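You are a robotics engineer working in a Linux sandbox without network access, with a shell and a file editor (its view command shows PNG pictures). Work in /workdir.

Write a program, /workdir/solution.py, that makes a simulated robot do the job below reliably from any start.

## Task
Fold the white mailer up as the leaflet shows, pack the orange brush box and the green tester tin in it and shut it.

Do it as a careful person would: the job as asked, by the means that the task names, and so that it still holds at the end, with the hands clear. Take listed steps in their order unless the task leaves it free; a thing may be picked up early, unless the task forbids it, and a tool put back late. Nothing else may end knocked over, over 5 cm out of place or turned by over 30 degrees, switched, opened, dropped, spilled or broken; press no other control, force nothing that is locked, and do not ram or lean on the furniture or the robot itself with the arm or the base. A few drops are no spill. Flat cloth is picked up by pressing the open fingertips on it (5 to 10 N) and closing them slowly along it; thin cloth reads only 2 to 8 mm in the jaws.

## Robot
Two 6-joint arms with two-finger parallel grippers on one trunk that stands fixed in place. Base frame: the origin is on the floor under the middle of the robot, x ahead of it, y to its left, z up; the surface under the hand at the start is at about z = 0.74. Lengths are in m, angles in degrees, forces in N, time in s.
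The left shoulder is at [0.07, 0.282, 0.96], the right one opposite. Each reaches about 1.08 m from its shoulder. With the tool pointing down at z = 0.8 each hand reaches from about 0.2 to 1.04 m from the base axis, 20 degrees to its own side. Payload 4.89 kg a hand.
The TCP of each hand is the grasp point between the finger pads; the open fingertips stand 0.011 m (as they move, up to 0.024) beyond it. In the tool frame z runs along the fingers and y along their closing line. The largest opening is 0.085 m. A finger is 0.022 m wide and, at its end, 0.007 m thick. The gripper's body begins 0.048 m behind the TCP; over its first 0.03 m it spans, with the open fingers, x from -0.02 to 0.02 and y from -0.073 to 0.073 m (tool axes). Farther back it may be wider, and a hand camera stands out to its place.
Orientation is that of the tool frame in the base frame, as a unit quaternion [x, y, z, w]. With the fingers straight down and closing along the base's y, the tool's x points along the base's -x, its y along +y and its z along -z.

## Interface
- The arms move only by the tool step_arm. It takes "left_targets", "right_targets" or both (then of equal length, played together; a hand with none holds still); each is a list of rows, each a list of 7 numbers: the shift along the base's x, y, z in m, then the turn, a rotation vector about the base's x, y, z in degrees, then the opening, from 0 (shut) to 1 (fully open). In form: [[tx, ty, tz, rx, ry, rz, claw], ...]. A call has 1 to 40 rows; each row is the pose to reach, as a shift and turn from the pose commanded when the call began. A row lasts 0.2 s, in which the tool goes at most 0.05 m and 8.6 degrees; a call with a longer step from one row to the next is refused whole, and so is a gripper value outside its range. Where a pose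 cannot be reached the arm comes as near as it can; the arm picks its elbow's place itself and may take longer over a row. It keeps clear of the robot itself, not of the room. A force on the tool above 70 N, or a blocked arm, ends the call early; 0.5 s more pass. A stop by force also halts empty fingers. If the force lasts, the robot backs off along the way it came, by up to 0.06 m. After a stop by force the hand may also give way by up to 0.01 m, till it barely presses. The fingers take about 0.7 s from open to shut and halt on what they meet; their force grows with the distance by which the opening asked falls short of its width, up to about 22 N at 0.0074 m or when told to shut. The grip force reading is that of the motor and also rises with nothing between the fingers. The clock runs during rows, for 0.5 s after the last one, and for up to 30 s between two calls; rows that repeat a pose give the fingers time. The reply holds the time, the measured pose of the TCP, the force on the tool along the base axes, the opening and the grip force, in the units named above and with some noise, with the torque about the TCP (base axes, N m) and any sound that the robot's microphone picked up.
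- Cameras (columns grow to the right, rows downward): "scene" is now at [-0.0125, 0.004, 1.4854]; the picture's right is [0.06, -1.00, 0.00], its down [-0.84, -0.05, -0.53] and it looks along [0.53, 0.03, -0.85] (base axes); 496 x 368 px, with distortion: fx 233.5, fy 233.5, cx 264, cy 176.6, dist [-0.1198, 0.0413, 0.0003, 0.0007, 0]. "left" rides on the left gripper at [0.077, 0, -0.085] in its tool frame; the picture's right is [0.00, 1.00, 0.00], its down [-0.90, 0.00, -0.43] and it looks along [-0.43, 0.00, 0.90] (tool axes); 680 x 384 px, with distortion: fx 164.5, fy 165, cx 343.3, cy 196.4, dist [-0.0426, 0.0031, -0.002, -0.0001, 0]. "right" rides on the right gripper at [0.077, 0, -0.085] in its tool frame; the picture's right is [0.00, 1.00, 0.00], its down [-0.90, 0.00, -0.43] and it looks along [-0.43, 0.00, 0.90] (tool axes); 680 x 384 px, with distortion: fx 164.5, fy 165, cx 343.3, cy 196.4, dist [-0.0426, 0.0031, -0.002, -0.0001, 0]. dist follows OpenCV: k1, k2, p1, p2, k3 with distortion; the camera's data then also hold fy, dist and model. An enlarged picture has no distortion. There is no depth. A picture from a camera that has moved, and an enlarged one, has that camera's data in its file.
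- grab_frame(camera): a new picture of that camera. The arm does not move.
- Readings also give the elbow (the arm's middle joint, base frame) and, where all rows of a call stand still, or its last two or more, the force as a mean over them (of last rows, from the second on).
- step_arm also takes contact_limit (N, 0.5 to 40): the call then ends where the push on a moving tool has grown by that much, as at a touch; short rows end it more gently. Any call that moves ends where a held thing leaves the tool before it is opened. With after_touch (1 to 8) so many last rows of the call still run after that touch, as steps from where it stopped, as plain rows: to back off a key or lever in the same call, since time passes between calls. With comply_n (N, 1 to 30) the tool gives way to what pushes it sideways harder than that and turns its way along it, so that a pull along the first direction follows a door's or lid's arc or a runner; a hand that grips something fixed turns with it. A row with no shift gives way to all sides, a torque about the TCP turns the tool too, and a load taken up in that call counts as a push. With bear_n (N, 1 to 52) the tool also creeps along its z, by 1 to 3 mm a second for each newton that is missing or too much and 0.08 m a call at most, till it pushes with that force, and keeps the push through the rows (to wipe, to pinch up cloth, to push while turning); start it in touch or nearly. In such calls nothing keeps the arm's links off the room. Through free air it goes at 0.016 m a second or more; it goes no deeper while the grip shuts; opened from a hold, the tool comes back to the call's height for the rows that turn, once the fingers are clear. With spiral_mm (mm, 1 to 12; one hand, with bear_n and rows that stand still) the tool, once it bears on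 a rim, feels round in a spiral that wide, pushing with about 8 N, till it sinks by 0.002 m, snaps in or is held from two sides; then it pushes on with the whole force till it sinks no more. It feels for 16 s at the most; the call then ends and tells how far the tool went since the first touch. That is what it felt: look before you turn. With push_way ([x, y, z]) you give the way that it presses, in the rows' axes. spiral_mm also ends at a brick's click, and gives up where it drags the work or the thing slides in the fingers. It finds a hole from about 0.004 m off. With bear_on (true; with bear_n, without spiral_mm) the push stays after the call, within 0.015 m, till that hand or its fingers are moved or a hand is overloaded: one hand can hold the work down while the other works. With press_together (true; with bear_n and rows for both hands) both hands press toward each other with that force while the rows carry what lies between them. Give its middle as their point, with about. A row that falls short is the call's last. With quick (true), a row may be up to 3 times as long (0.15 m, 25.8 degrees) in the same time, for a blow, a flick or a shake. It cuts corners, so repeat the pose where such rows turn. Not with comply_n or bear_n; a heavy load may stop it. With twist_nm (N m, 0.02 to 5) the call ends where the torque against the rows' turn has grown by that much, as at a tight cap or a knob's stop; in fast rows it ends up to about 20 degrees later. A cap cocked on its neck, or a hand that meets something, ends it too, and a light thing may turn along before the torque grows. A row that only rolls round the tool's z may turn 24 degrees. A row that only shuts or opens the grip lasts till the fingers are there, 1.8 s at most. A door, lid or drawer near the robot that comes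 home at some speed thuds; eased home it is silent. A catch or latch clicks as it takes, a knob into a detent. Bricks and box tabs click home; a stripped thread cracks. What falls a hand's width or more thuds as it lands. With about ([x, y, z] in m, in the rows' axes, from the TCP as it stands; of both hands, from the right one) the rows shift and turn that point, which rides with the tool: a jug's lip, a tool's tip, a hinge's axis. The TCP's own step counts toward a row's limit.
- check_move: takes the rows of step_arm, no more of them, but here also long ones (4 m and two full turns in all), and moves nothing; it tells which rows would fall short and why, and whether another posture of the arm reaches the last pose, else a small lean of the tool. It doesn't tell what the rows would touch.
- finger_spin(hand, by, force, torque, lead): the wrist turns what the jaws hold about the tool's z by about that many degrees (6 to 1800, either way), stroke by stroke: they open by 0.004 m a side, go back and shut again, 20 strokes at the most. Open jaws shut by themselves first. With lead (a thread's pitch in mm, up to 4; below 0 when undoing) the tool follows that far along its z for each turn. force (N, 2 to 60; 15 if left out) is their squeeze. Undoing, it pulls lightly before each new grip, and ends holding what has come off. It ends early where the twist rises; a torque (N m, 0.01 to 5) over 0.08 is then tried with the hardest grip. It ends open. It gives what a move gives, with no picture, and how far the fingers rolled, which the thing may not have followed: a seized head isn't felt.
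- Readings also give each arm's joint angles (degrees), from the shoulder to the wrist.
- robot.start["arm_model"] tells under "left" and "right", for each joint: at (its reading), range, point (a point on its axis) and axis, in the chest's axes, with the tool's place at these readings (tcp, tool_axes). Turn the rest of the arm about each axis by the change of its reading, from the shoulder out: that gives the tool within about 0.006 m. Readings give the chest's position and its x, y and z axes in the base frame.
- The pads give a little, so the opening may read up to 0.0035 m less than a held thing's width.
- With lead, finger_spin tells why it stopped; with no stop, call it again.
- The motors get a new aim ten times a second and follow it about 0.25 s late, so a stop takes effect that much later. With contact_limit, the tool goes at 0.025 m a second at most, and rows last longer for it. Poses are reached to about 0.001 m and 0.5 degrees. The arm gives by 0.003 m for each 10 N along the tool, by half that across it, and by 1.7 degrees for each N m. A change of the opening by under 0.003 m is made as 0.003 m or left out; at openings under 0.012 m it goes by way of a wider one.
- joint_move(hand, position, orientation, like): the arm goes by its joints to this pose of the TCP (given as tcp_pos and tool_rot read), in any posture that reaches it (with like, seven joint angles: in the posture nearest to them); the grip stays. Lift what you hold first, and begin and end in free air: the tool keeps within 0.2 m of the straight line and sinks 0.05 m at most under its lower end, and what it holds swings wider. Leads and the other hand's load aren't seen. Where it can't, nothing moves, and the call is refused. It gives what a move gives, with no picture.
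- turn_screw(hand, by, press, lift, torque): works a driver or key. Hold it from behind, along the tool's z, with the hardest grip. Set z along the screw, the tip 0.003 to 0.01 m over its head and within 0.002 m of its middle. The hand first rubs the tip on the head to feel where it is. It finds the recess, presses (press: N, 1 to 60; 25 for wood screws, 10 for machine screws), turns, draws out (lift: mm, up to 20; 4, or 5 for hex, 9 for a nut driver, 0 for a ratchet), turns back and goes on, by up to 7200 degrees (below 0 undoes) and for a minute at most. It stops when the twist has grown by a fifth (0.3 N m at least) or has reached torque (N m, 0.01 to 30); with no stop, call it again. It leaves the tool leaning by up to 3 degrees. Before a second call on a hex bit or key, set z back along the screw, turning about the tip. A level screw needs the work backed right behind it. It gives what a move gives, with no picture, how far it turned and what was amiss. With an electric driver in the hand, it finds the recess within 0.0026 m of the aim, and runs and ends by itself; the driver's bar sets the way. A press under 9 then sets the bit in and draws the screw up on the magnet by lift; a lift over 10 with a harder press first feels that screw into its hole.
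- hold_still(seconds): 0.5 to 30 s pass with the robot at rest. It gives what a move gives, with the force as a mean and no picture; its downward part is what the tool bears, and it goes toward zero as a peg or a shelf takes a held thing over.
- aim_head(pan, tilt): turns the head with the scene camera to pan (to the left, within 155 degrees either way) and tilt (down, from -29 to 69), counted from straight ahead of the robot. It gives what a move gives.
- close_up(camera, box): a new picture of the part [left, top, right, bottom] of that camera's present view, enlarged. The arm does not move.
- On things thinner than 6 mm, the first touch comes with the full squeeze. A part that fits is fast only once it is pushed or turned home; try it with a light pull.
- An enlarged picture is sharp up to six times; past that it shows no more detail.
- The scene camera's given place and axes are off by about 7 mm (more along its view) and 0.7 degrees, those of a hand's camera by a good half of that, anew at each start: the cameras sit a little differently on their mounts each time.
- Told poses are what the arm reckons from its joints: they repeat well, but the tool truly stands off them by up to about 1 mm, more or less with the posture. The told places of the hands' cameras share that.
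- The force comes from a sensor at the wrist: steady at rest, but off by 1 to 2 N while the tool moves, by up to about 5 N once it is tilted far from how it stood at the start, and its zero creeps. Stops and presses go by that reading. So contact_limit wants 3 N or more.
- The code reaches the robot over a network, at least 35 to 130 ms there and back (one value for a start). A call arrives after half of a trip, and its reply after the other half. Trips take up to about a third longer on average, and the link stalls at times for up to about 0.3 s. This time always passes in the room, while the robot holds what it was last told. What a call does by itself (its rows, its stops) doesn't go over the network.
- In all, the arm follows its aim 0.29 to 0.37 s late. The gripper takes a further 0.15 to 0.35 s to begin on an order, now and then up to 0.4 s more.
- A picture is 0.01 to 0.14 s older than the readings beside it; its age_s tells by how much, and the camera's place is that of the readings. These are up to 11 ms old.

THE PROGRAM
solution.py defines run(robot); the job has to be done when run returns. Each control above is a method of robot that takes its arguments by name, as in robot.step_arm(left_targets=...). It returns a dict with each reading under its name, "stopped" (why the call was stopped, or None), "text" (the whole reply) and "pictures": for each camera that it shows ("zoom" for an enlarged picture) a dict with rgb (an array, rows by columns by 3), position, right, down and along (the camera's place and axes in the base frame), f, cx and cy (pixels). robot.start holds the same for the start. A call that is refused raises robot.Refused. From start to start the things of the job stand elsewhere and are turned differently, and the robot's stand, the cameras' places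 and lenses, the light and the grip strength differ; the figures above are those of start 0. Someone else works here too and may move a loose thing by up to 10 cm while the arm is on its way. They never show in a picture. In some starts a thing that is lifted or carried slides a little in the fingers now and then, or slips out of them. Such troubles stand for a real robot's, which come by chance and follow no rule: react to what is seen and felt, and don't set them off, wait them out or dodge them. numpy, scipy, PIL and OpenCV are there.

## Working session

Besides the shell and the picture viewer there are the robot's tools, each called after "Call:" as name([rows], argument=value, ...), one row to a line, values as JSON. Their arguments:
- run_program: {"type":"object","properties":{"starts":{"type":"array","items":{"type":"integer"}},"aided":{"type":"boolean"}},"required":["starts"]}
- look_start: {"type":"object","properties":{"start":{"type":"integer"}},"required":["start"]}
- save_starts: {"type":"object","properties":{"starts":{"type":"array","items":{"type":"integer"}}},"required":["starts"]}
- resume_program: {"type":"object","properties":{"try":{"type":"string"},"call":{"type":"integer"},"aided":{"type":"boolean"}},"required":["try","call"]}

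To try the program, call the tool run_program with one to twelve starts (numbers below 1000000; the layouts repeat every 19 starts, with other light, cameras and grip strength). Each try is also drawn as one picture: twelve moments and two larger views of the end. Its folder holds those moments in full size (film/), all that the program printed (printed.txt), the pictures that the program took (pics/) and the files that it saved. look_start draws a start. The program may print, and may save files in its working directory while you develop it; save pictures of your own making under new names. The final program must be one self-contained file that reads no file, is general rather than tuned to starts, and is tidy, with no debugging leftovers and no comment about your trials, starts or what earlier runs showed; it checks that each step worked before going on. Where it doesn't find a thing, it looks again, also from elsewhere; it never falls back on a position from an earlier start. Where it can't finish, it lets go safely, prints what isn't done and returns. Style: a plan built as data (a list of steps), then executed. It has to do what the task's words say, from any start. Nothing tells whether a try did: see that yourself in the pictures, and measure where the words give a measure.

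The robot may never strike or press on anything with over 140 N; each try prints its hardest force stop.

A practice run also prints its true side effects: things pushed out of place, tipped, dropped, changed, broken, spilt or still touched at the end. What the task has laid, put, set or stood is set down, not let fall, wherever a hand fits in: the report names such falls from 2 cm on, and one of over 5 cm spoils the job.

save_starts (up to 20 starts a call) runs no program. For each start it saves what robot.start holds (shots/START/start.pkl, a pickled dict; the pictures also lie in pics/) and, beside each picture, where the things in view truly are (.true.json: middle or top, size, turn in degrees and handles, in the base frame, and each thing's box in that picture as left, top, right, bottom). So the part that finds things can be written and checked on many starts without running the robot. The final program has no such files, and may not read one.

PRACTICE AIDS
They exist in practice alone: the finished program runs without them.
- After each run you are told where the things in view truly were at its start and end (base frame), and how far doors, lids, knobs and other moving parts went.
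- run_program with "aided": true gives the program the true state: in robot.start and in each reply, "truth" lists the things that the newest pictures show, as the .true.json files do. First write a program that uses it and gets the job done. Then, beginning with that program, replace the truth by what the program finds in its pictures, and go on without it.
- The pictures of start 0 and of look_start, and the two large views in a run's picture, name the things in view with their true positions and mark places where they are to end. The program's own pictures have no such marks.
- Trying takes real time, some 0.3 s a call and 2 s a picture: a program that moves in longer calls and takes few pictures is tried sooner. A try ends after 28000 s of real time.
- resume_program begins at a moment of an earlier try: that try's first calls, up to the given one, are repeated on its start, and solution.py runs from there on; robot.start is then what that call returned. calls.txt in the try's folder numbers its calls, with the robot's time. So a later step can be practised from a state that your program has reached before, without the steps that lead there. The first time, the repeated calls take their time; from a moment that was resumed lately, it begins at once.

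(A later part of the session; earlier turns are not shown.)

View /workdir/pics/m.png

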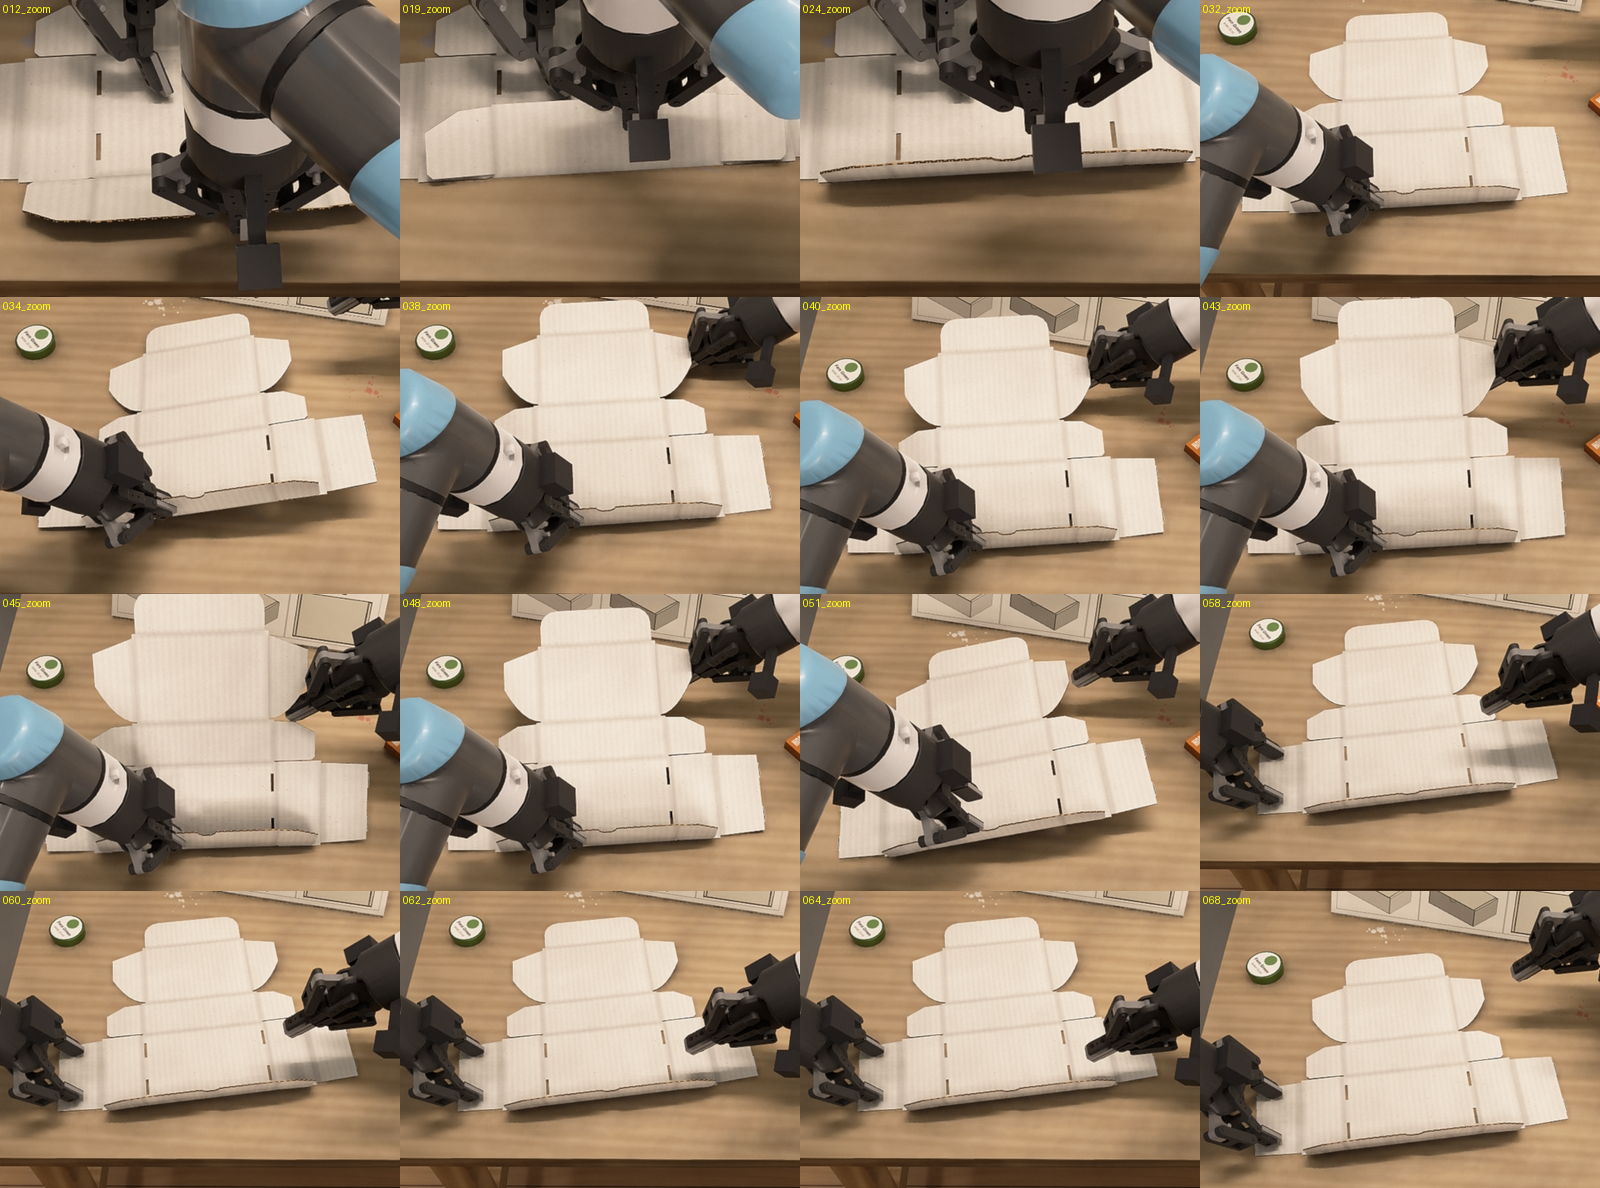

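```bash
cd /workdir; ls; ls dev; cat dev/lib0.py; cat dev/mk.sh; cat dev/mont.py
```

```text
__pycache__
dev
pics
runs
shots
solution.py
start0
blank.npy
e1.py
e2.py
e3.py
e4.py
e5.py
e6.py
e7.py
e8.py
e9.py
lib0.py
mk.sh
mont.py
rect.py
t1.py
import math, time
import numpy as np
import cv2
from scipy.spatial.transform import Rotation as Rot, Slerp
np.set_printoptions(precision=1, suppress=True, linewidth=200)
MM=0.001
def unit(v):
    v=np.asarray(v,float); return v/np.linalg.norm(v)
def rot(axis,deg): return Rot.from_rotvec(unit(axis)*math.radians(deg)).as_matrix()
def axes(z,x):
    z=unit(z); x=np.asarray(x,float); x=unit(x-z*(x@z)); return np.column_stack([x,np.cross(z,x),z])
def reach(w):
    """fingertip beyond TCP in mm for opening w mm"""
    return 11+math.sqrt(57.5**2-(w/2-5.7)**2)-44.0
class Pose:
    """tip centre (mm, box frame), tool axes (box frame), opening mm"""
    def __init__(s,p,R,w=0.0): s.p=np.array(p,float); s.R=np.array(R,float); s.w=float(w)
    def by(s,d=(0,0,0),w=None): return Pose(s.p+np.array(d,float),s.R,s.w if w is None else w)
    def back(s,d): return s.by(-d*s.R[:,2])
    def turned(s,axis,deg,about=None):
        Q=rot(axis,deg); c=s.p if about is None else np.array(about,float)
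        return Pose(c+Q@(s.p-c),Q@s.R,s.w)
class Rig:
    def __init__(s,robot):
        s.r=robot; s.last=robot.start; s.cmd={}; s.truth={}
        s.o=np.zeros(3); s.B=np.eye(3)
        s.note(robot.start)
        for h in ('left','right'): s.sync(h); 
        s.scene=(robot.start.get('pictures') or {}).get('scene')
        if s.scene is None or 'white mailer' not in s.truth: s.scene=s.note(robot.grab_frame(camera='scene'))['pictures']['scene']
    def note(s,r):
        if 'left_tcp_pos' in r: s.last=r
        for k in r:
            if 'sound' in k or 'heard' in k: print('  SOUND',k,r[k])
        for t in (r.get('truth') or []):
            if isinstance(t,dict): s.truth[t['name']]=dict(t,t=r.get('time'))
        return r
    def sync(s,h,w=None):
        r=s.last
        s.cmd[h]=(np.array(r[h+'_tcp_pos'])*1000,Rot.from_quat(r[h+'_tool_rot']).as_matrix(),min(85,r[h+'_opening']*1000) if w is None else w)
    def frame(s,x,y,yaw,z=740.0):
        s.o=np.array([x,y,z]); s.B=rot([0,0,1],yaw)
    def world(s,P):
        R=s.B@P.R; return (s.o+s.B@P.p-R[:,2]*reach(P.w),R,P.w)
    def local(s,c):
        p,R,w=c; return Pose(s.B.T@(p+R[:,2]*reach(w)-s.o),s.B.T@R,w)
    def at(s,h): return s.local(s.cmd[h])
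    def meas(s,h):
        r=s.last
        return s.local((np.array(r[h+'_tcp_pos'])*1000,Rot.from_quat(r[h+'_tool_rot']).as_matrix(),r[h+'_opening']*1000))
    def force(s,h): return s.B.T@np.array(s.last[h+'_force'])
    def rows(s,paths,step,turn):
        n=max(len(p) for p in paths.values()); out={h:[] for h in paths}; cur={h:s.at(h) for h in paths}
        for i in range(n):
            nxt={h:paths[h][min(i,len(paths[h])-1)] for h in paths}
            k=1
            for h in paths:
                a,b=s.world(cur[h]),s.world(nxt[h])
                ang=math.degrees(Rot.from_matrix(b[1]@a[1].T).magnitude())
                k=max(k,math.ceil(max(np.linalg.norm(b[0]-a[0]),np.linalg.norm(cur[h].p-nxt[h].p))/step-1e-6),math.ceil(ang/turn-1e-6))
            for h in paths:
                a,b=cur[h],nxt[h]; rv=Rot.from_matrix(b.R@a.R.T).as_rotvec()
                for j in range(1,k+1):
                    f=j/k
                    out[h].append(s.world(Pose(a.p+(b.p-a.p)*f,Rot.from_rotvec(rv*f).as_matrix()@a.R,a.w+(b.w-a.w)*f)))
            cur=nxt
        return out
    def rel(s,h,rows):
        p0,R0,_=s.cmd[h]
        return [[*map(float,(p-p0)/1000),*map(float,np.degrees(Rot.from_matrix(R@R0.T).as_rotvec())),float(min(1,max(0,w/85)))] for p,R,w in rows]
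    def go(s,left=None,right=None,step=30,turn=8,**kw):
        paths={h:(p if isinstance(p,list) else [p]) for h,p in (('left',left),('right',right)) if p is not None}
        out=s.rows(paths,step,turn); n=len(next(iter(out.values()))); i=0
        while i<n:
            m=min(40,n-i)
            for h in out:
                while max(np.linalg.norm(r[3:6]) for r in s.rel(h,out[h][i:i+m]))>150: m-=1
            r=s.note(s.r.step_arm(**{h+'_targets':s.rel(h,out[h][i:i+m]) for h in out},**kw))
            for h in out: s.cmd[h]=out[h][i+m-1]
            if r['stopped'] or 'bear_n' in kw:
                for h in out: s.sync(h,s.cmd[h][2])
                if r['stopped']:
                    if 'as much as was asked' not in r['stopped']: print('  STOPPED:',r['stopped'][:110])
                    return r
            else:
                for h in out:
                    e=np.linalg.norm(np.array(r[h+'_tcp_pos'])*1000-s.cmd[h][0])
                    if e>5: print('  OFF',h,round(e,1),[l for l in r['text'].split('\n') if not l.startswith(('left_','right_','time','chest','head'))])
            i+=m
        return r
    def check(s,left=None,right=None):
        paths={h:(p if isinstance(p,list) else [p]) for h,p in (('left',left),('right',right)) if p is not None}
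        out=s.rows(paths,1e9,90)
        return s.r.check_move(**{h+'_targets':s.rel(h,out[h]) for h in out})['text']
    def project(s,cam,p):
        q=(s.o+np.asarray(p,float)@s.B.T)/1000-cam['position']
        x,y,z=q@cam['right'],q@cam['down'],q@cam['along']; x=x/z; y=y/z
        if cam.get('dist') is not None:
            k1,k2,p1,p2,k3=cam['dist']; r2=x*x+y*y; f=1+k1*r2+k2*r2*r2+k3*r2**3
            x,y=x*f+2*p1*x*y+p2*(r2+2*x*x),y*f+p1*(r2+2*y*y)+2*p2*x*y
        return np.stack([cam['cx']+cam['f']*x,cam['cy']+cam.get('fy',cam['f'])*y],-1)
    def snap(s,c=(0,30,30),size=200,tag=''):
        cam=s.scene
        u,v=s.project(cam,c); d=np.linalg.norm((s.o+s.B@np.array(c,float))/1000-cam['position']); hw=size/1000/d*cam['f']
        r=s.note(s.r.close_up(camera='scene',box=[int(max(0,u-hw)),int(max(0,v-hw*.74)),int(min(496,u+hw)),int(min(368,v+hw*.74))]))
        s.report(tag,r); return r
    def grab(s,cam,tag=''):
        r=s.note(s.r.grab_frame(camera=cam)); s.report(tag,r); return r
    def report(s,tag,r):
        tr=r.get('truth') or []
        o=[]
        for t in tr:
            if t['name']=='white mailer':
                o.insert(0,'BOX %s yaw %.0f tilt %s'%(','.join('%.0f'%x for x in s.B.T@(np.array(t['centre'])*1000-s.o)),t['yaw'],t['tilt']))
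            elif 'now' in t and abs(t['now'])>1.4 and 'mailer' in t['name']: o.append('%s %.0f'%(t['name'][13:].replace('right ','R').replace('left ','L').replace(' wall','').replace('lid wing','wing'),t['now']))
        print('[%s]'%tag,'; '.join(o))
    def state(s,tag='',hands='lr'):
        f=lambda v:','.join('%.1f'%x for x in v)
        print(' ',tag,' | '.join('%s %s w%.0f F%s'%(h[0].upper(),f(s.meas(h).p),s.last[h+'_opening']*1000,f(s.force(h))) for h in ('left','right') if h[0] in hands))
    def true_frame(s,quiet=True):
        m=s.truth['white mailer']; A=[[0,0]]; Bp=[m['centre'][:2]]
        ref={'front wall':(0,-53.5),'back wall':(0,53.5),'left outer wall':(-85.8,0),'right outer wall':(85.8,0)}
        ang=lambda n:(lambda t:t['now'] if t and t['t']==m['t'] else None)(s.truth.get('white mailer '+n))
        for n,k in (('left',-1),('right',1)):
            for w,kk in (('front',-1),('back',1)):
                a=ang(w+' wall')
                if a is not None: ref['%s %s ear'%(n,w)]=(k*83.4,kk*(53.5+27.5*math.cos(math.radians(a))))
            a=ang(n+' outer wall')
            if a is not None: ref[n+' wall top']=(k*(85.8+54*math.cos(math.radians(a))),0)
        for n,p in ref.items():
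            t=s.truth.get('white mailer '+n)
            if t and t['t']==m['t']: A.append(p); Bp.append(t['pivot'][:2])
        A=np.array(A,float); Bp=np.array(Bp)*1000; a=A-A.mean(0); b=Bp-Bp.mean(0)
        yaw=m['yaw'] if len(A)<4 else math.degrees(math.atan2((a[:,0]*b[:,1]-a[:,1]*b[:,0]).sum(),(a*b).sum()))
        c=Bp.mean(0)-rot([0,0,1],yaw)[:2,:2]@A.mean(0)
        s.frame(c[0],c[1],yaw)
        if not quiet: print('frame',c,round(yaw,1))
def lean(az,tilt,roll=0):
    """tool whose body leans toward azimuth az by tilt; roll 0: closing line level, camera on the lean side"""
    d=np.array([math.cos(math.radians(az)),math.sin(math.radians(az)),0]); t=math.radians(tilt)
    z=-(d*math.sin(t)+np.array([0,0,math.cos(t)])); x=d*math.cos(t)-np.array([0,0,math.sin(t)])
    return axes(z,x)@rot([0,0,1],roll)
def low(P):
    """height of tip centre above lowest tip corner"""
    return abs(P.R[2,0])*11+abs(P.R[2,1])*(P.w/2+7)
def hold(g,h,u,v,R,w,F,via=70):
    H=Pose([u,v,0],R,w); H=H.by([0,0,1.7+low(H)])
    a=g.at(h)
    g.go(**{h:a.by([0,0,6])}); a=g.at(h)
    g.go(**{h:[a.by([0,0,max(0,via-a.p[2])]),H.by([0,0,via]),H.by([0,0,3])]})
    g.go(**{h:[g.at(h)]*8},bear_n=F,bear_on=True,push_way=[0,0,-1])
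def edge_lift(g,h,e,n,L,N,A,step=3,via=50,R=None,bend=1.0,chunks=None):
    """e: edge point (u,v); n: outward normal azimuth; L lever"""
    d=np.array([math.cos(math.radians(n)),math.sin(math.radians(n)),0])
    R=lean(n,0) if R is None else R
    P=Pose(np.array([e[0],e[1],0])+d*(11+3),R,0); a=g.at(h)
    g.go(**{h:[a.by([0,0,max(0,via-a.p[2])],0),P.by([0,0,via]),P.by([0,0,4])]})
    g.go(**{h:P.by([0,0,-4])},step=1,contact_limit=3); g.state('table',h[0])
    W=list(-g.B@d)
    g.go(**{h:[g.at(h).by([0,0,0.3])]*7},bear_n=4,push_way=W); g.state('edge',h[0])
    if N>5: g.go(**{h:[g.at(h)]*7},bear_n=N,push_way=W); g.state('edge')
    P=g.at(h)
    path=[P.by(-d*bend*(L-math.sqrt(L*L-z*z))+[0,0,z]) for z in np.arange(step,L*math.sin(math.radians(A))+step/2,step)]
    if chunks is None: g.go(**{h:path},bear_n=N,push_way=W); g.state('lifted',h[0]); return
    prev=P
    for a,b in zip(chunks[:-1],chunks[1:]):
        off=g.at(h).p-prev.p; off[2]=0
        g.go(**{h:[q.by(off) for q in path[a:b]]},bear_n=N,push_way=W); g.state('lifted',h[0]); prev=path[b-1]
        g.snap((e[0]/2,e[1]/2,0),200,'')

OTHER={'left':'right','right':'left'}
SIDE={'left':-1,'right':1}
def mir(P,k):
    """pose for side k (+1 right as given, -1 mirrored); camera side is mirrored too"""
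    if k>0: return P
    M=np.diag([-1.,1,1]); return Pose(M@P.p,M@P.R@np.diag([1.,-1,1]),P.w)
def tool(tu=0,tv=0,cam=-90):
    """tool leaning toward +u by tu, then toward +v by tv; camera azimuth cam"""
    return rot([1,0,0],-tv)@rot([0,1,0],tu)@lean(cam,0)
def clear(g,h,z=120):
    a=g.at(h)
    if a.p[2]<z:
        r=g.go(**{h:a.by([0,0,z-a.p[2]])})
        if r['stopped']: a=g.at(h); g.go(**{h:a.by([0,0,z-a.p[2]])})
def front_wall(g):
    hold(g,'left',-5,28,lean(120,35),50,35)
    U=25
    edge_lift(g,'right',(U,-106.7),-90,53,11,30,step=2)
    g.snap((0,-30,0),150,'lift1')
    P=g.at('right'); W=list(g.B@[0,1,0])
    g.go(right=[P.by([0,-14,0]),Pose([U,-124,12],P.R),Pose([U,-121,1.5],P.R)],step=8)
    g.go(right=[g.at('right')]*7,bear_n=4,push_way=W); P=g.at('right')
    g.go(right=[P.by([0,53*(math.cos(.2)-math.cos(t)),53*(math.sin(t)-math.sin(.2))]) for t in np.radians(np.arange(14,47,2.5))],bear_n=5,push_way=W); g.state('lift2','r')
    P=g.at('right')
    g.go(right=[Pose([U,-60,28],P.R),Pose([U,-34,28],P.R),Pose([U,-28,24.5],P.R)],step=4); g.state('over','r')
    g.snap((0,-30,0),150,'over')
    g.go(right=[Pose([U,-34,30],P.R),Pose([U,-85,45],P.R)],step=10)
    clear(g,'right'); clear(g,'left',15)
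    g.snap((0,-30,0),150,'rest'); g.true_frame()
def wall_grip(h,ang=90,u=35,w=0,tu=25):
    P=Pose([u,-53.5,22],tool(tu,0,0),w).turned([1,0,0],90-ang,[0,-53.5,0.8])
    return mir(P,SIDE[h])
def grip_front(g,h):
    P=wall_grip(h,82,w=30)
    clear(g,h,110); g.go(**{h:[P.by([0,0,90]),P]},step=20)
    g.go(**{h:[P.by(w=0)]*4}); g.state('grip',h[0])
WEDGE=tool(50,0,-90)
def back_wall(g):
    g.go(right=Pose([165,172,120],WEDGE))
    grip_front(g,'left'); P=g.at('left')
    g.snap((0,30,0),250,'gripped')
    Q=P.turned([0,1,0],-10,[-197,0,0])
    g.go(left=Q,step=4,turn=2); g.snap((0,60,0),250,'rolled')
    print([ (n,t['centre']) for n,t in g.truth.items() if 'wing' in n or 'right inner' in n])
    g.go(right=[Pose([150,172,30],WEDGE),Pose([140,172,8.5],WEDGE),Pose([100,172,8.5],WEDGE)],step=10); g.state('under')
    g.go(left=P,step=4,turn=2); g.snap((0,60,0),250,'down')
    def at(a):
        t=math.radians(a); r=118; n=np.array([-math.sin(t),math.cos(t)]); off=12+2*math.cos(t)
        return Pose([100,53.5+r*math.cos(t)-n[0]*off,r*math.sin(t)-n[1]*off],WEDGE)
    for A in ((15,30),(45,60),(75,90,100)):
        g.go(right=[at(a) for a in A],step=8); g.state('a','r'); g.snap((0,60,60),250,'%d'%A[-1])
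    g.go(right=[at(a) for a in (80,60,40)],step=15); g.snap((0,60,60),250,'rest')
    g.go(left=[g.at('left').by(w=30)]*4); clear(g,'left',90)
    g.snap((0,60,60),250,'let go'); g.true_frame()
    hold(g,'left',-170,0,lean(180,30),60,15,via=90)
    for A in ((60,80,100,120),(135,),(145,),(150,)):
        g.go(right=[at(a) for a in A],step=8); g.state('a','r'); g.snap((0,0,60),250,'%d'%A[-1])
    g.go(right=[at(a) for a in (135,120,100,80,65)],step=15); g.go(right=g.at('right').by([50,0,0])); g.snap((0,60,60),250,'rest')
#!/bin/bash
cd /workdir/dev; cat "$@" > ../solution.py; python3 -m py_compile ../solution.py
import sys,glob,os
from PIL import Image,ImageDraw
run=sys.argv[1]
if run=='last': run=sorted(glob.glob('/workdir/runs/*'))[-1]
else: run=glob.glob('/workdir/runs/'+run+'*')[0]
fs=[f for f in sorted(glob.glob(run+'/pics/*.png')) if not os.path.basename(f).startswith('000')]
sel=sys.argv[2] if len(sys.argv)>2 else ':'
cols=int(sys.argv[3]) if len(sys.argv)>3 else 3
W=int(sys.argv[4]) if len(sys.argv)>4 else 496
if ':' in sel: fs=eval('fs[%s]'%sel)
else: fs=[fs[int(i)] for i in sel.split(',')]
ims=[Image.open(f).convert('RGB') for f in fs]
ims=[im.resize((W,int(im.height*W/im.width)),Image.LANCZOS) for im in ims]
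rows=[ims[i:i+cols] for i in range(0,len(ims),cols)]
M=Image.new('RGB',(W*min(cols,len(ims)),sum(max(i.height for i in r) for r in rows))); y=0;k=0
for r in rows:
    for j,im in enumerate(r):
        ImageDraw.Draw(im).text((3,3),os.path.basename(fs[k])[:-4],fill=(255,255,0)); k+=1
        M.paste(im,(j*W,y))
    y+=max(i.height for i in r)
M.save('/workdir/pics/m.png'); print(run,len(fs),M.size)
```

```bash
cd /workdir; cat dev/e9.py; cat dev/rect.py; cat shots/1/pics/000_scene.true.json | head -c 5000
```

```text
def run(robot):
    g=Rig(robot); g.true_frame()
    front_wall(g); back_wall(g)
import json,numpy as np,cv2,sys,math
from PIL import Image
def load(base):
    c=json.load(open(base+'.json')); c={k:(np.array(v) if isinstance(v,list) else v) for k,v in c.items()}
    c['rgb']=np.array(Image.open(base+'.png').convert('RGB')); return c
def project(cam,P):
    q=P-cam['position']
    x,y,z=q@cam['right'],q@cam['down'],q@cam['along']; x=x/z; y=y/z
    if cam.get('dist') is not None:
        k1,k2,p1,p2,k3=cam['dist']; r2=x*x+y*y; f=1+k1*r2+k2*r2*r2+k3*r2**3
        x,y=x*f+2*p1*x*y+p2*(r2+2*x*x),y*f+p1*(r2+2*y*y)+2*p2*x*y
    return np.stack([cam['cx']+cam['f']*x,cam['cy']+cam.get('fy',cam['f'])*y],-1)
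def rectify(cam,o,yaw,ur,vr,s,z=741.7):
    u,v=np.meshgrid(np.arange(ur[0],ur[1],1/s),np.arange(vr[1],vr[0],-1/s))
    a=math.radians(yaw)
    P=np.stack([o[0]+u*math.cos(a)-v*math.sin(a),o[1]+u*math.sin(a)+v*math.cos(a),0*u+z],-1)/1000
    q=project(cam,P).astype(np.float32)
    h,w=cam['rgb'].shape[:2]
    ok=(q[...,0]>1)&(q[...,0]<w-2)&(q[...,1]>1)&(q[...,1]<h-2)
    return cv2.remap(cam['rgb'],q[...,0],q[...,1],cv2.INTER_CUBIC),ok
{"time_s": 0.0, "things": [{"name": "white mailer", "centre": [0.422, 0.033, 0.741], "size": [0.171, 0.107, 0.002], "yaw": -86.0, "tilt": 0, "foot_top_z": [0.74, 0.742], "box": [226, 188, 285, 222]}, {"name": "orange brush box", "centre": [0.543, -0.263, 0.748], "size": [0.115, 0.034, 0.016], "yaw": -52.0, "tilt": 0, "foot_top_z": [0.74, 0.756], "box": [332, 158, 363, 185]}, {"name": "white mailer inside", "top": [0.426, 0.033, 0.742], "size": [0.132, 0.081], "yaw": -86.0}, {"name": "green tester tin", "centre": [0.65, 0.277, 0.748], "size": [0.054, 0.054, 0.017], "yaw": -140.0, "tilt": 0, "foot_top_z": [0.74, 0.757], "box": [177, 139, 194, 153]}, {"name": "grey outer cup", "centre": [0.575, -0.385, 0.772], "size": [0.052, 0.052, 0.064], "yaw": -90.0, "tilt": 0, "foot_top_z": [0.74, 0.804], "box": [374, 146, 396, 171]}, {"name": "mailer leaflet", "centre": [0.825, -0.032, 0.873], "size": [0.42, 0.193, 0.265], "yaw": -102.0, "tilt": 0, "foot_top_z": [0.74, 1.005], "box": [214, 34, 347, 139]}, {"name": "light switch rocker", "centre": [0.986, 0.5, 1.193], "handles": [[0.986, 0.5, 1.173]], "moves": "turns", "axis": [0.0, -1.0, 0.0], "pivot": [0.987, 0.5, 1.193], "now": 7.0, "shut_open": [-7.0, 7.0], "box": [106, -24, 116, -21]}, {"name": "white cup liner", "centre": [0.485, -0.38, 0.769], "size": [0.051, 0.051, 0.058], "yaw": -90.0, "tilt": 0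, "foot_top_z": [0.74, 0.798], "box": [380, 170, 401, 193]}, {"name": "white mailer right lid wing", "centre": [0.59, -0.054, 0.741], "handles": [[0.602, -0.071, 0.741]], "moves": "turns", "axis": [-1.0, -0.06, 0.0], "pivot": [0.586, -0.034, 0.741], "now": 0.0, "shut_open": [90.0, 0.0], "box": [275, 150, 291, 174]}, {"name": "black cup collar", "centre": [0.625, -0.48, 0.748], "size": [0.06, 0.06, 0.016], "yaw": 90.0, "tilt": 0, "foot_top_z": [0.74, 0.756], "box": [396, 145, 415, 160]}, {"name": "white mailer right back ear", "centre": [0.508, -0.069, 0.741], "handles": [[0.505, -0.087, 0.741]], "moves": "turns", "axis": [-1.0, -0.06, 0.0], "pivot": [0.508, -0.045, 0.741], "now": 0.0, "shut_open": [90.0, 0.0], "box": [280, 175, 297, 188]}, {"name": "white mailer right inner wall", "centre": [0.433, -0.138, 0.741], "handles": [[0.434, -0.157, 0.741]], "moves": "turns", "axis": [-1.0, -0.06, 0.0], "pivot": [0.431, -0.112, 0.741], "now": 0.0, "shut_open": [90.0, 0.0], "box": [301, 188, 323, 218]}, {"name": "white mailer right wall top", "centre": [0.431, -0.109, 0.741], "moves": "turns", "axis": [-1.0, -0.06, 0.0], "pivot": [0.431, -0.107, 0.741], "now": 0.0, "shut_open": [90.0, 0.0], "box": [299, 188, 306, 218]}, {"name": "white mailer tuck flap", "centre": [0.658, 0.048, 0.741], "handles": [[0.674, 0.049, 0.741]], "moves": "turns", "axis": [0.06, -1.0, 0.0], "pivot": [0.634, 0.046, 0.741], "now": -0.0, "shut_open": [90.0, 0.0], "box": [230, 139, 274, 151]}, {"name": "spray gun leaflet", "centre": [0.794, -0.59, 0.873], "size": [0.42, 0.193, 0.265], "yaw": -90.0, "tilt": 0, "foot_top_z": [0.74, 1.005], "box": [360, 47, 481, 140]}, {"name": "white mailer right outer wall", "centre": [0.429, -0.08, 0.741], "moves": "turns", "axis": [-1.0, -0.06, 0.0], "pivot": [0.428, -0.053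, 0.741], "now": -0.0, "shut_open": [90.0, 0.0], "box": [282, 187, 304, 219]}]}
```

View /workdir/pics/blank.png

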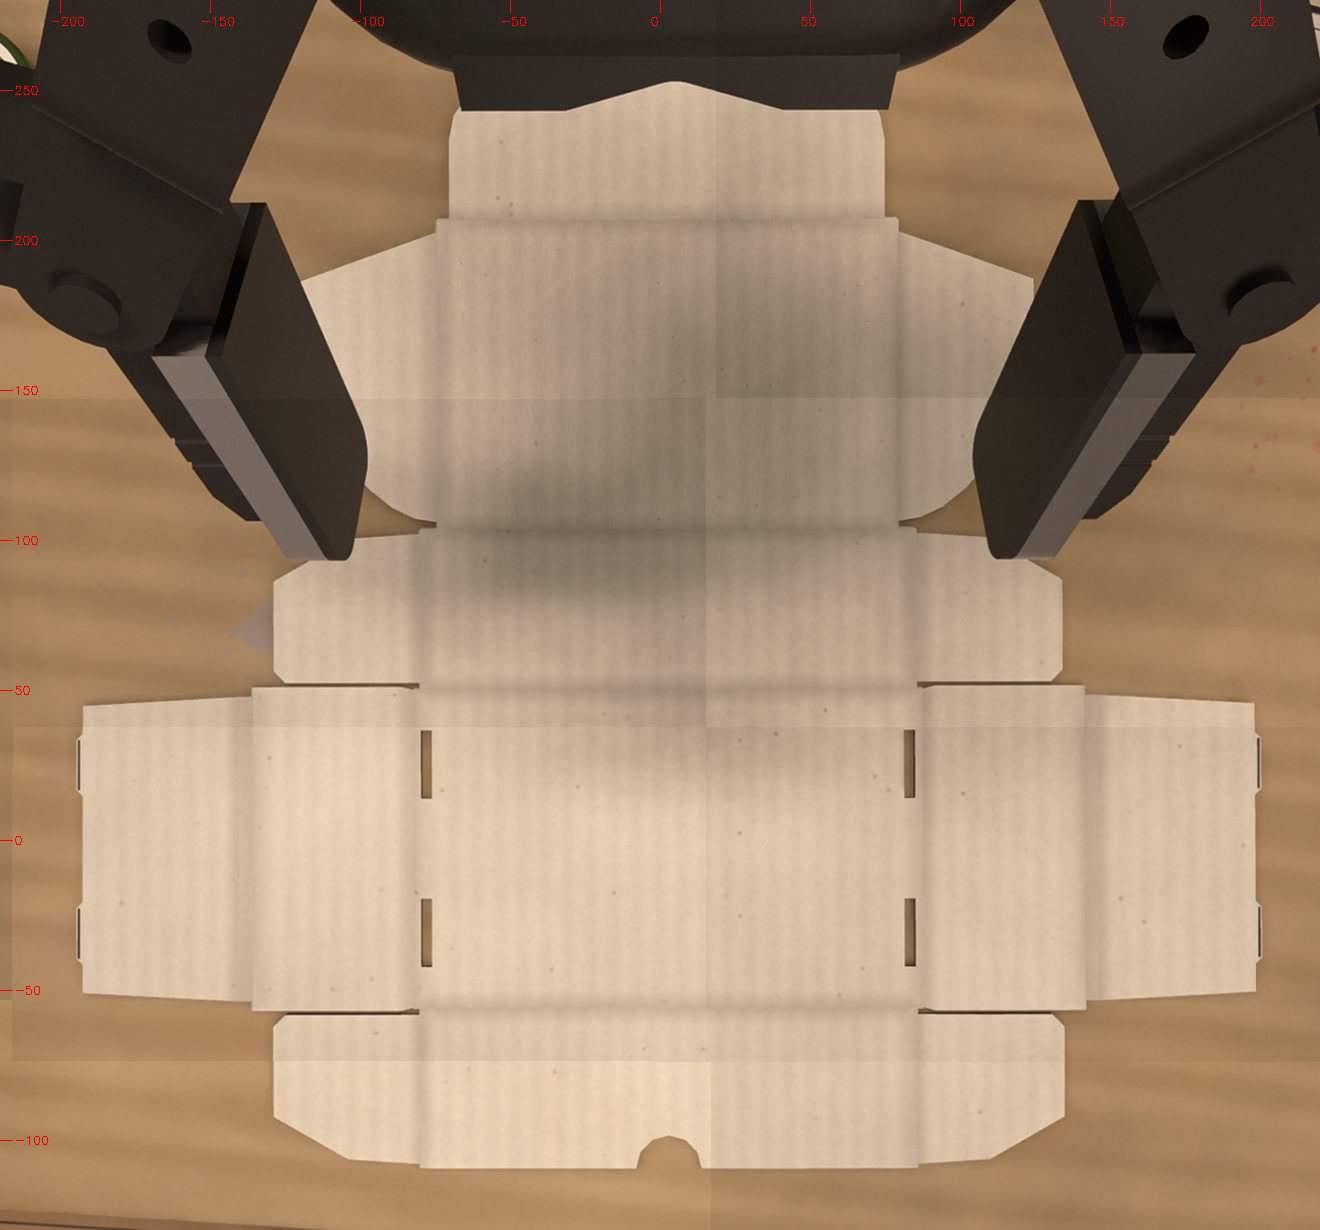

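```bash
cd /workdir; ls pics runs runs/016*/ runs/016*/pics runs/016*/film; cat runs/016*/calls.txt | cut -c1-150
```

```text
pics:
all.png
blank.png
leaf.png
m.png

runs:
002_start0
003_start1
004_start1
005_start1
006_start1
007_start1
008_start1
009_start1
010_start1
011_start1
012_start1
013_start1
014_start1
015_start1
016_start1

runs/016_start1/:
calls.txt
film
film.png
pics
printed.txt
solution.py

runs/016_start1/film:
00_0s.png
01_7s.png
02_20s.png
03_25s.png
04_31s.png
05_45s.png
06_51s.png
07_66s.png
08_72s.png
09_79s.png
10_94s.png
11_96s.png

runs/016_start1/pics:
000_left.json
000_left.png
000_right.json
000_right.png
000_scene.json
000_scene.png
012_zoom.json
012_zoom.png
019_zoom.json
019_zoom.png
024_zoom.json
024_zoom.png
032_zoom.json
032_zoom.png
034_zoom.json
034_zoom.png
038_zoom.json
038_zoom.png
040_zoom.json
040_zoom.png
043_zoom.json
043_zoom.png
045_zoom.json
045_zoom.png
048_zoom.json
048_zoom.png
051_zoom.json
051_zoom.png
058_zoom.json
058_zoom.png
060_zoom.json
060_zoom.png
062_zoom.json
062_zoom.png
064_zoom.json
064_zoom.png
068_zoom.json
068_zoom.png
1 1.5 s step_arm
2 6.8 s step_arm
3 9.0 s step_arm
4 13.7 s step_arm
5 15.7 s step_arm
6 17.8 s step_arm
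7 19.9 s step_arm
8 23.2 s step_arm
9 23.3 s close_up
10 25.2 s step_arm
11 27.3 s step_arm
12 30.7 s step_arm
13 35.4 s step_arm
14 35.5 s close_up
15 37.6 s step_arm
16 39.7 s step_arm
17 41.5 s step_arm
18 41.5 s close_up
19 45.3 s step_arm
20 46.3 s step_arm
21 47.5 s step_arm
22 50.8 s step_arm
23 52.9 s step_arm
24 53.0 s close_up
25 55.2 s step_arm
26 55.3 s close_up
27 59.4 s step_arm
28 61.7 s step_arm
29 61.8 s close_up
30 63.7 s step_arm
31 63.7 s close_up
32 66.0 s step_arm
33 66.1 s close_up
34 69.0 s step_arm
35 69.1 s close_up
36 71.6 s step_arm
37 71.6 s close_up
38 73.7 s step_arm
39 75.0 s step_arm
40 75.1 s close_up
41 76.0 s step_arm
42 78.7 s step_arm
43 81.0 s step_arm
44 86.4 s step_arm
45 86.5 s close_up
46 88.0 s step_arm
47 88.1 s close_up
48 89.4 s step_arm
49 89.5 s close_up
50 90.5 s step_arm
51 90.6 s close_up
52 94.3 s step_arm
53 95.4 s step_arm
54 95.5 s close_up
```

View /workdir/shots/1/pics/000_scene.png

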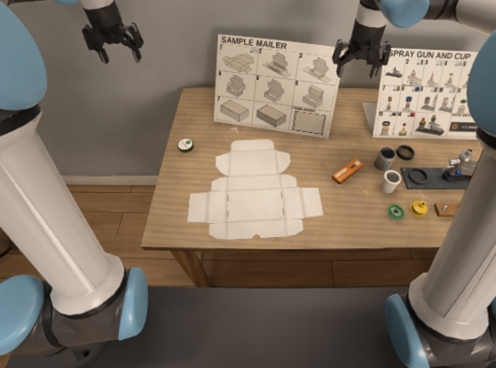

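View /workdir/pics/leaf.png

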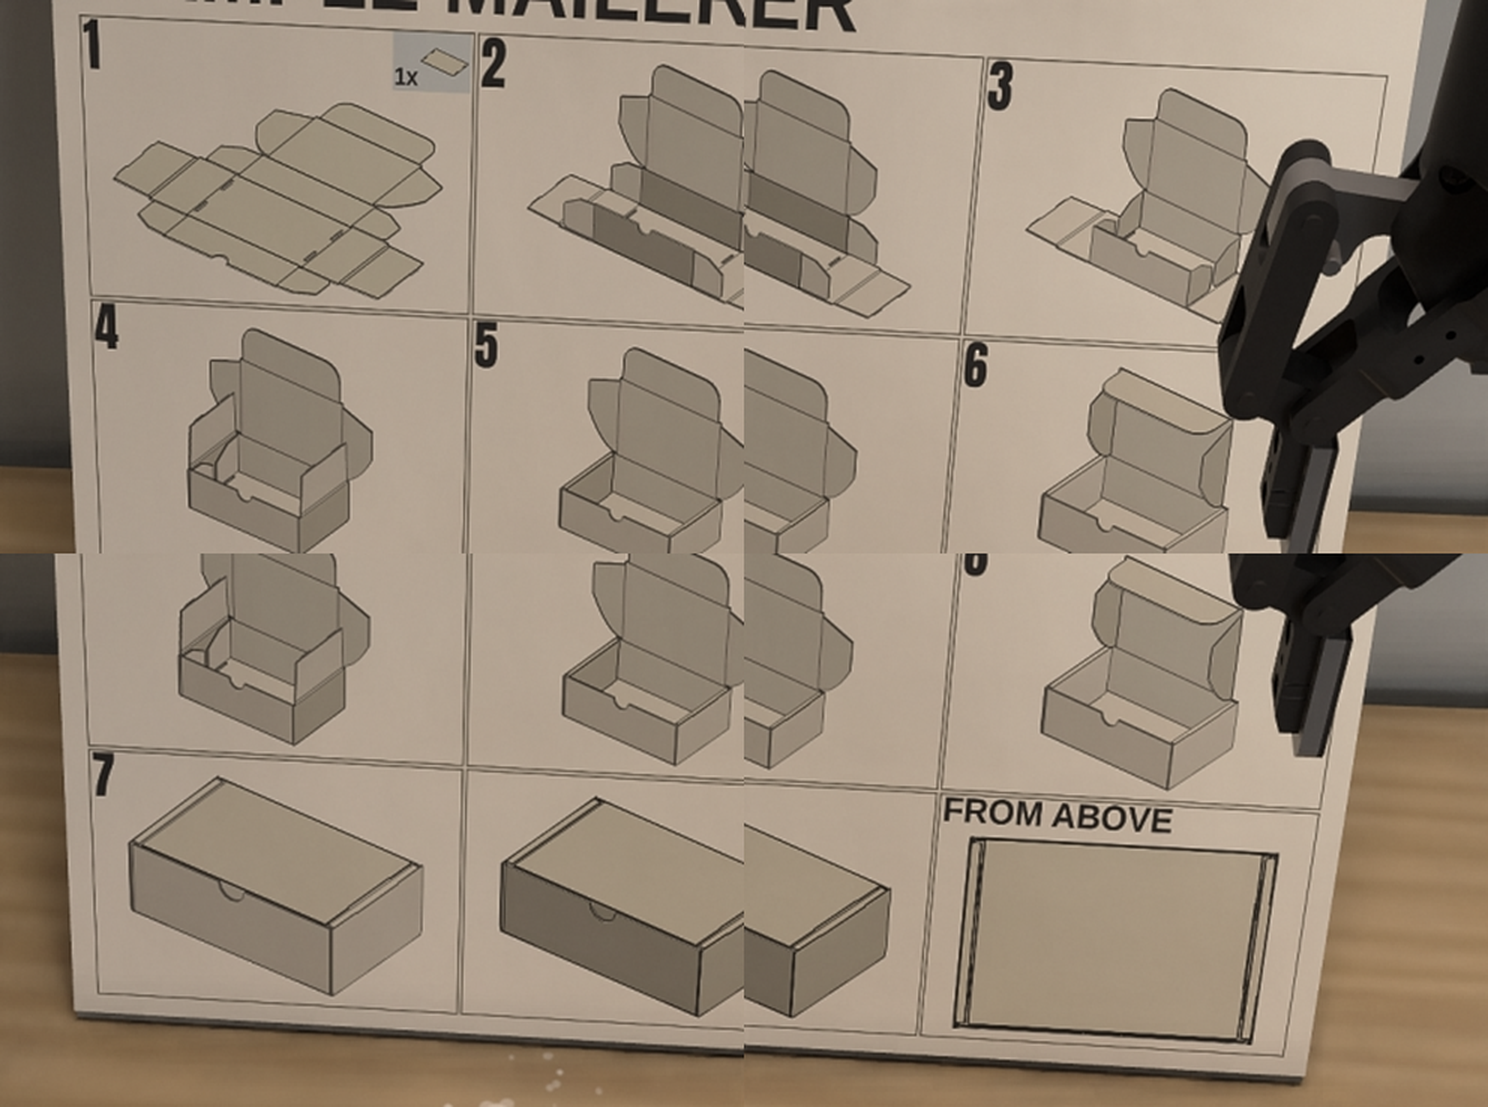

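```bash
cd /workdir/dev; python3 mont.py 016 0:9 3 496
```

```text
/workdir/runs/016_start1 9 (1488, 1107)
```

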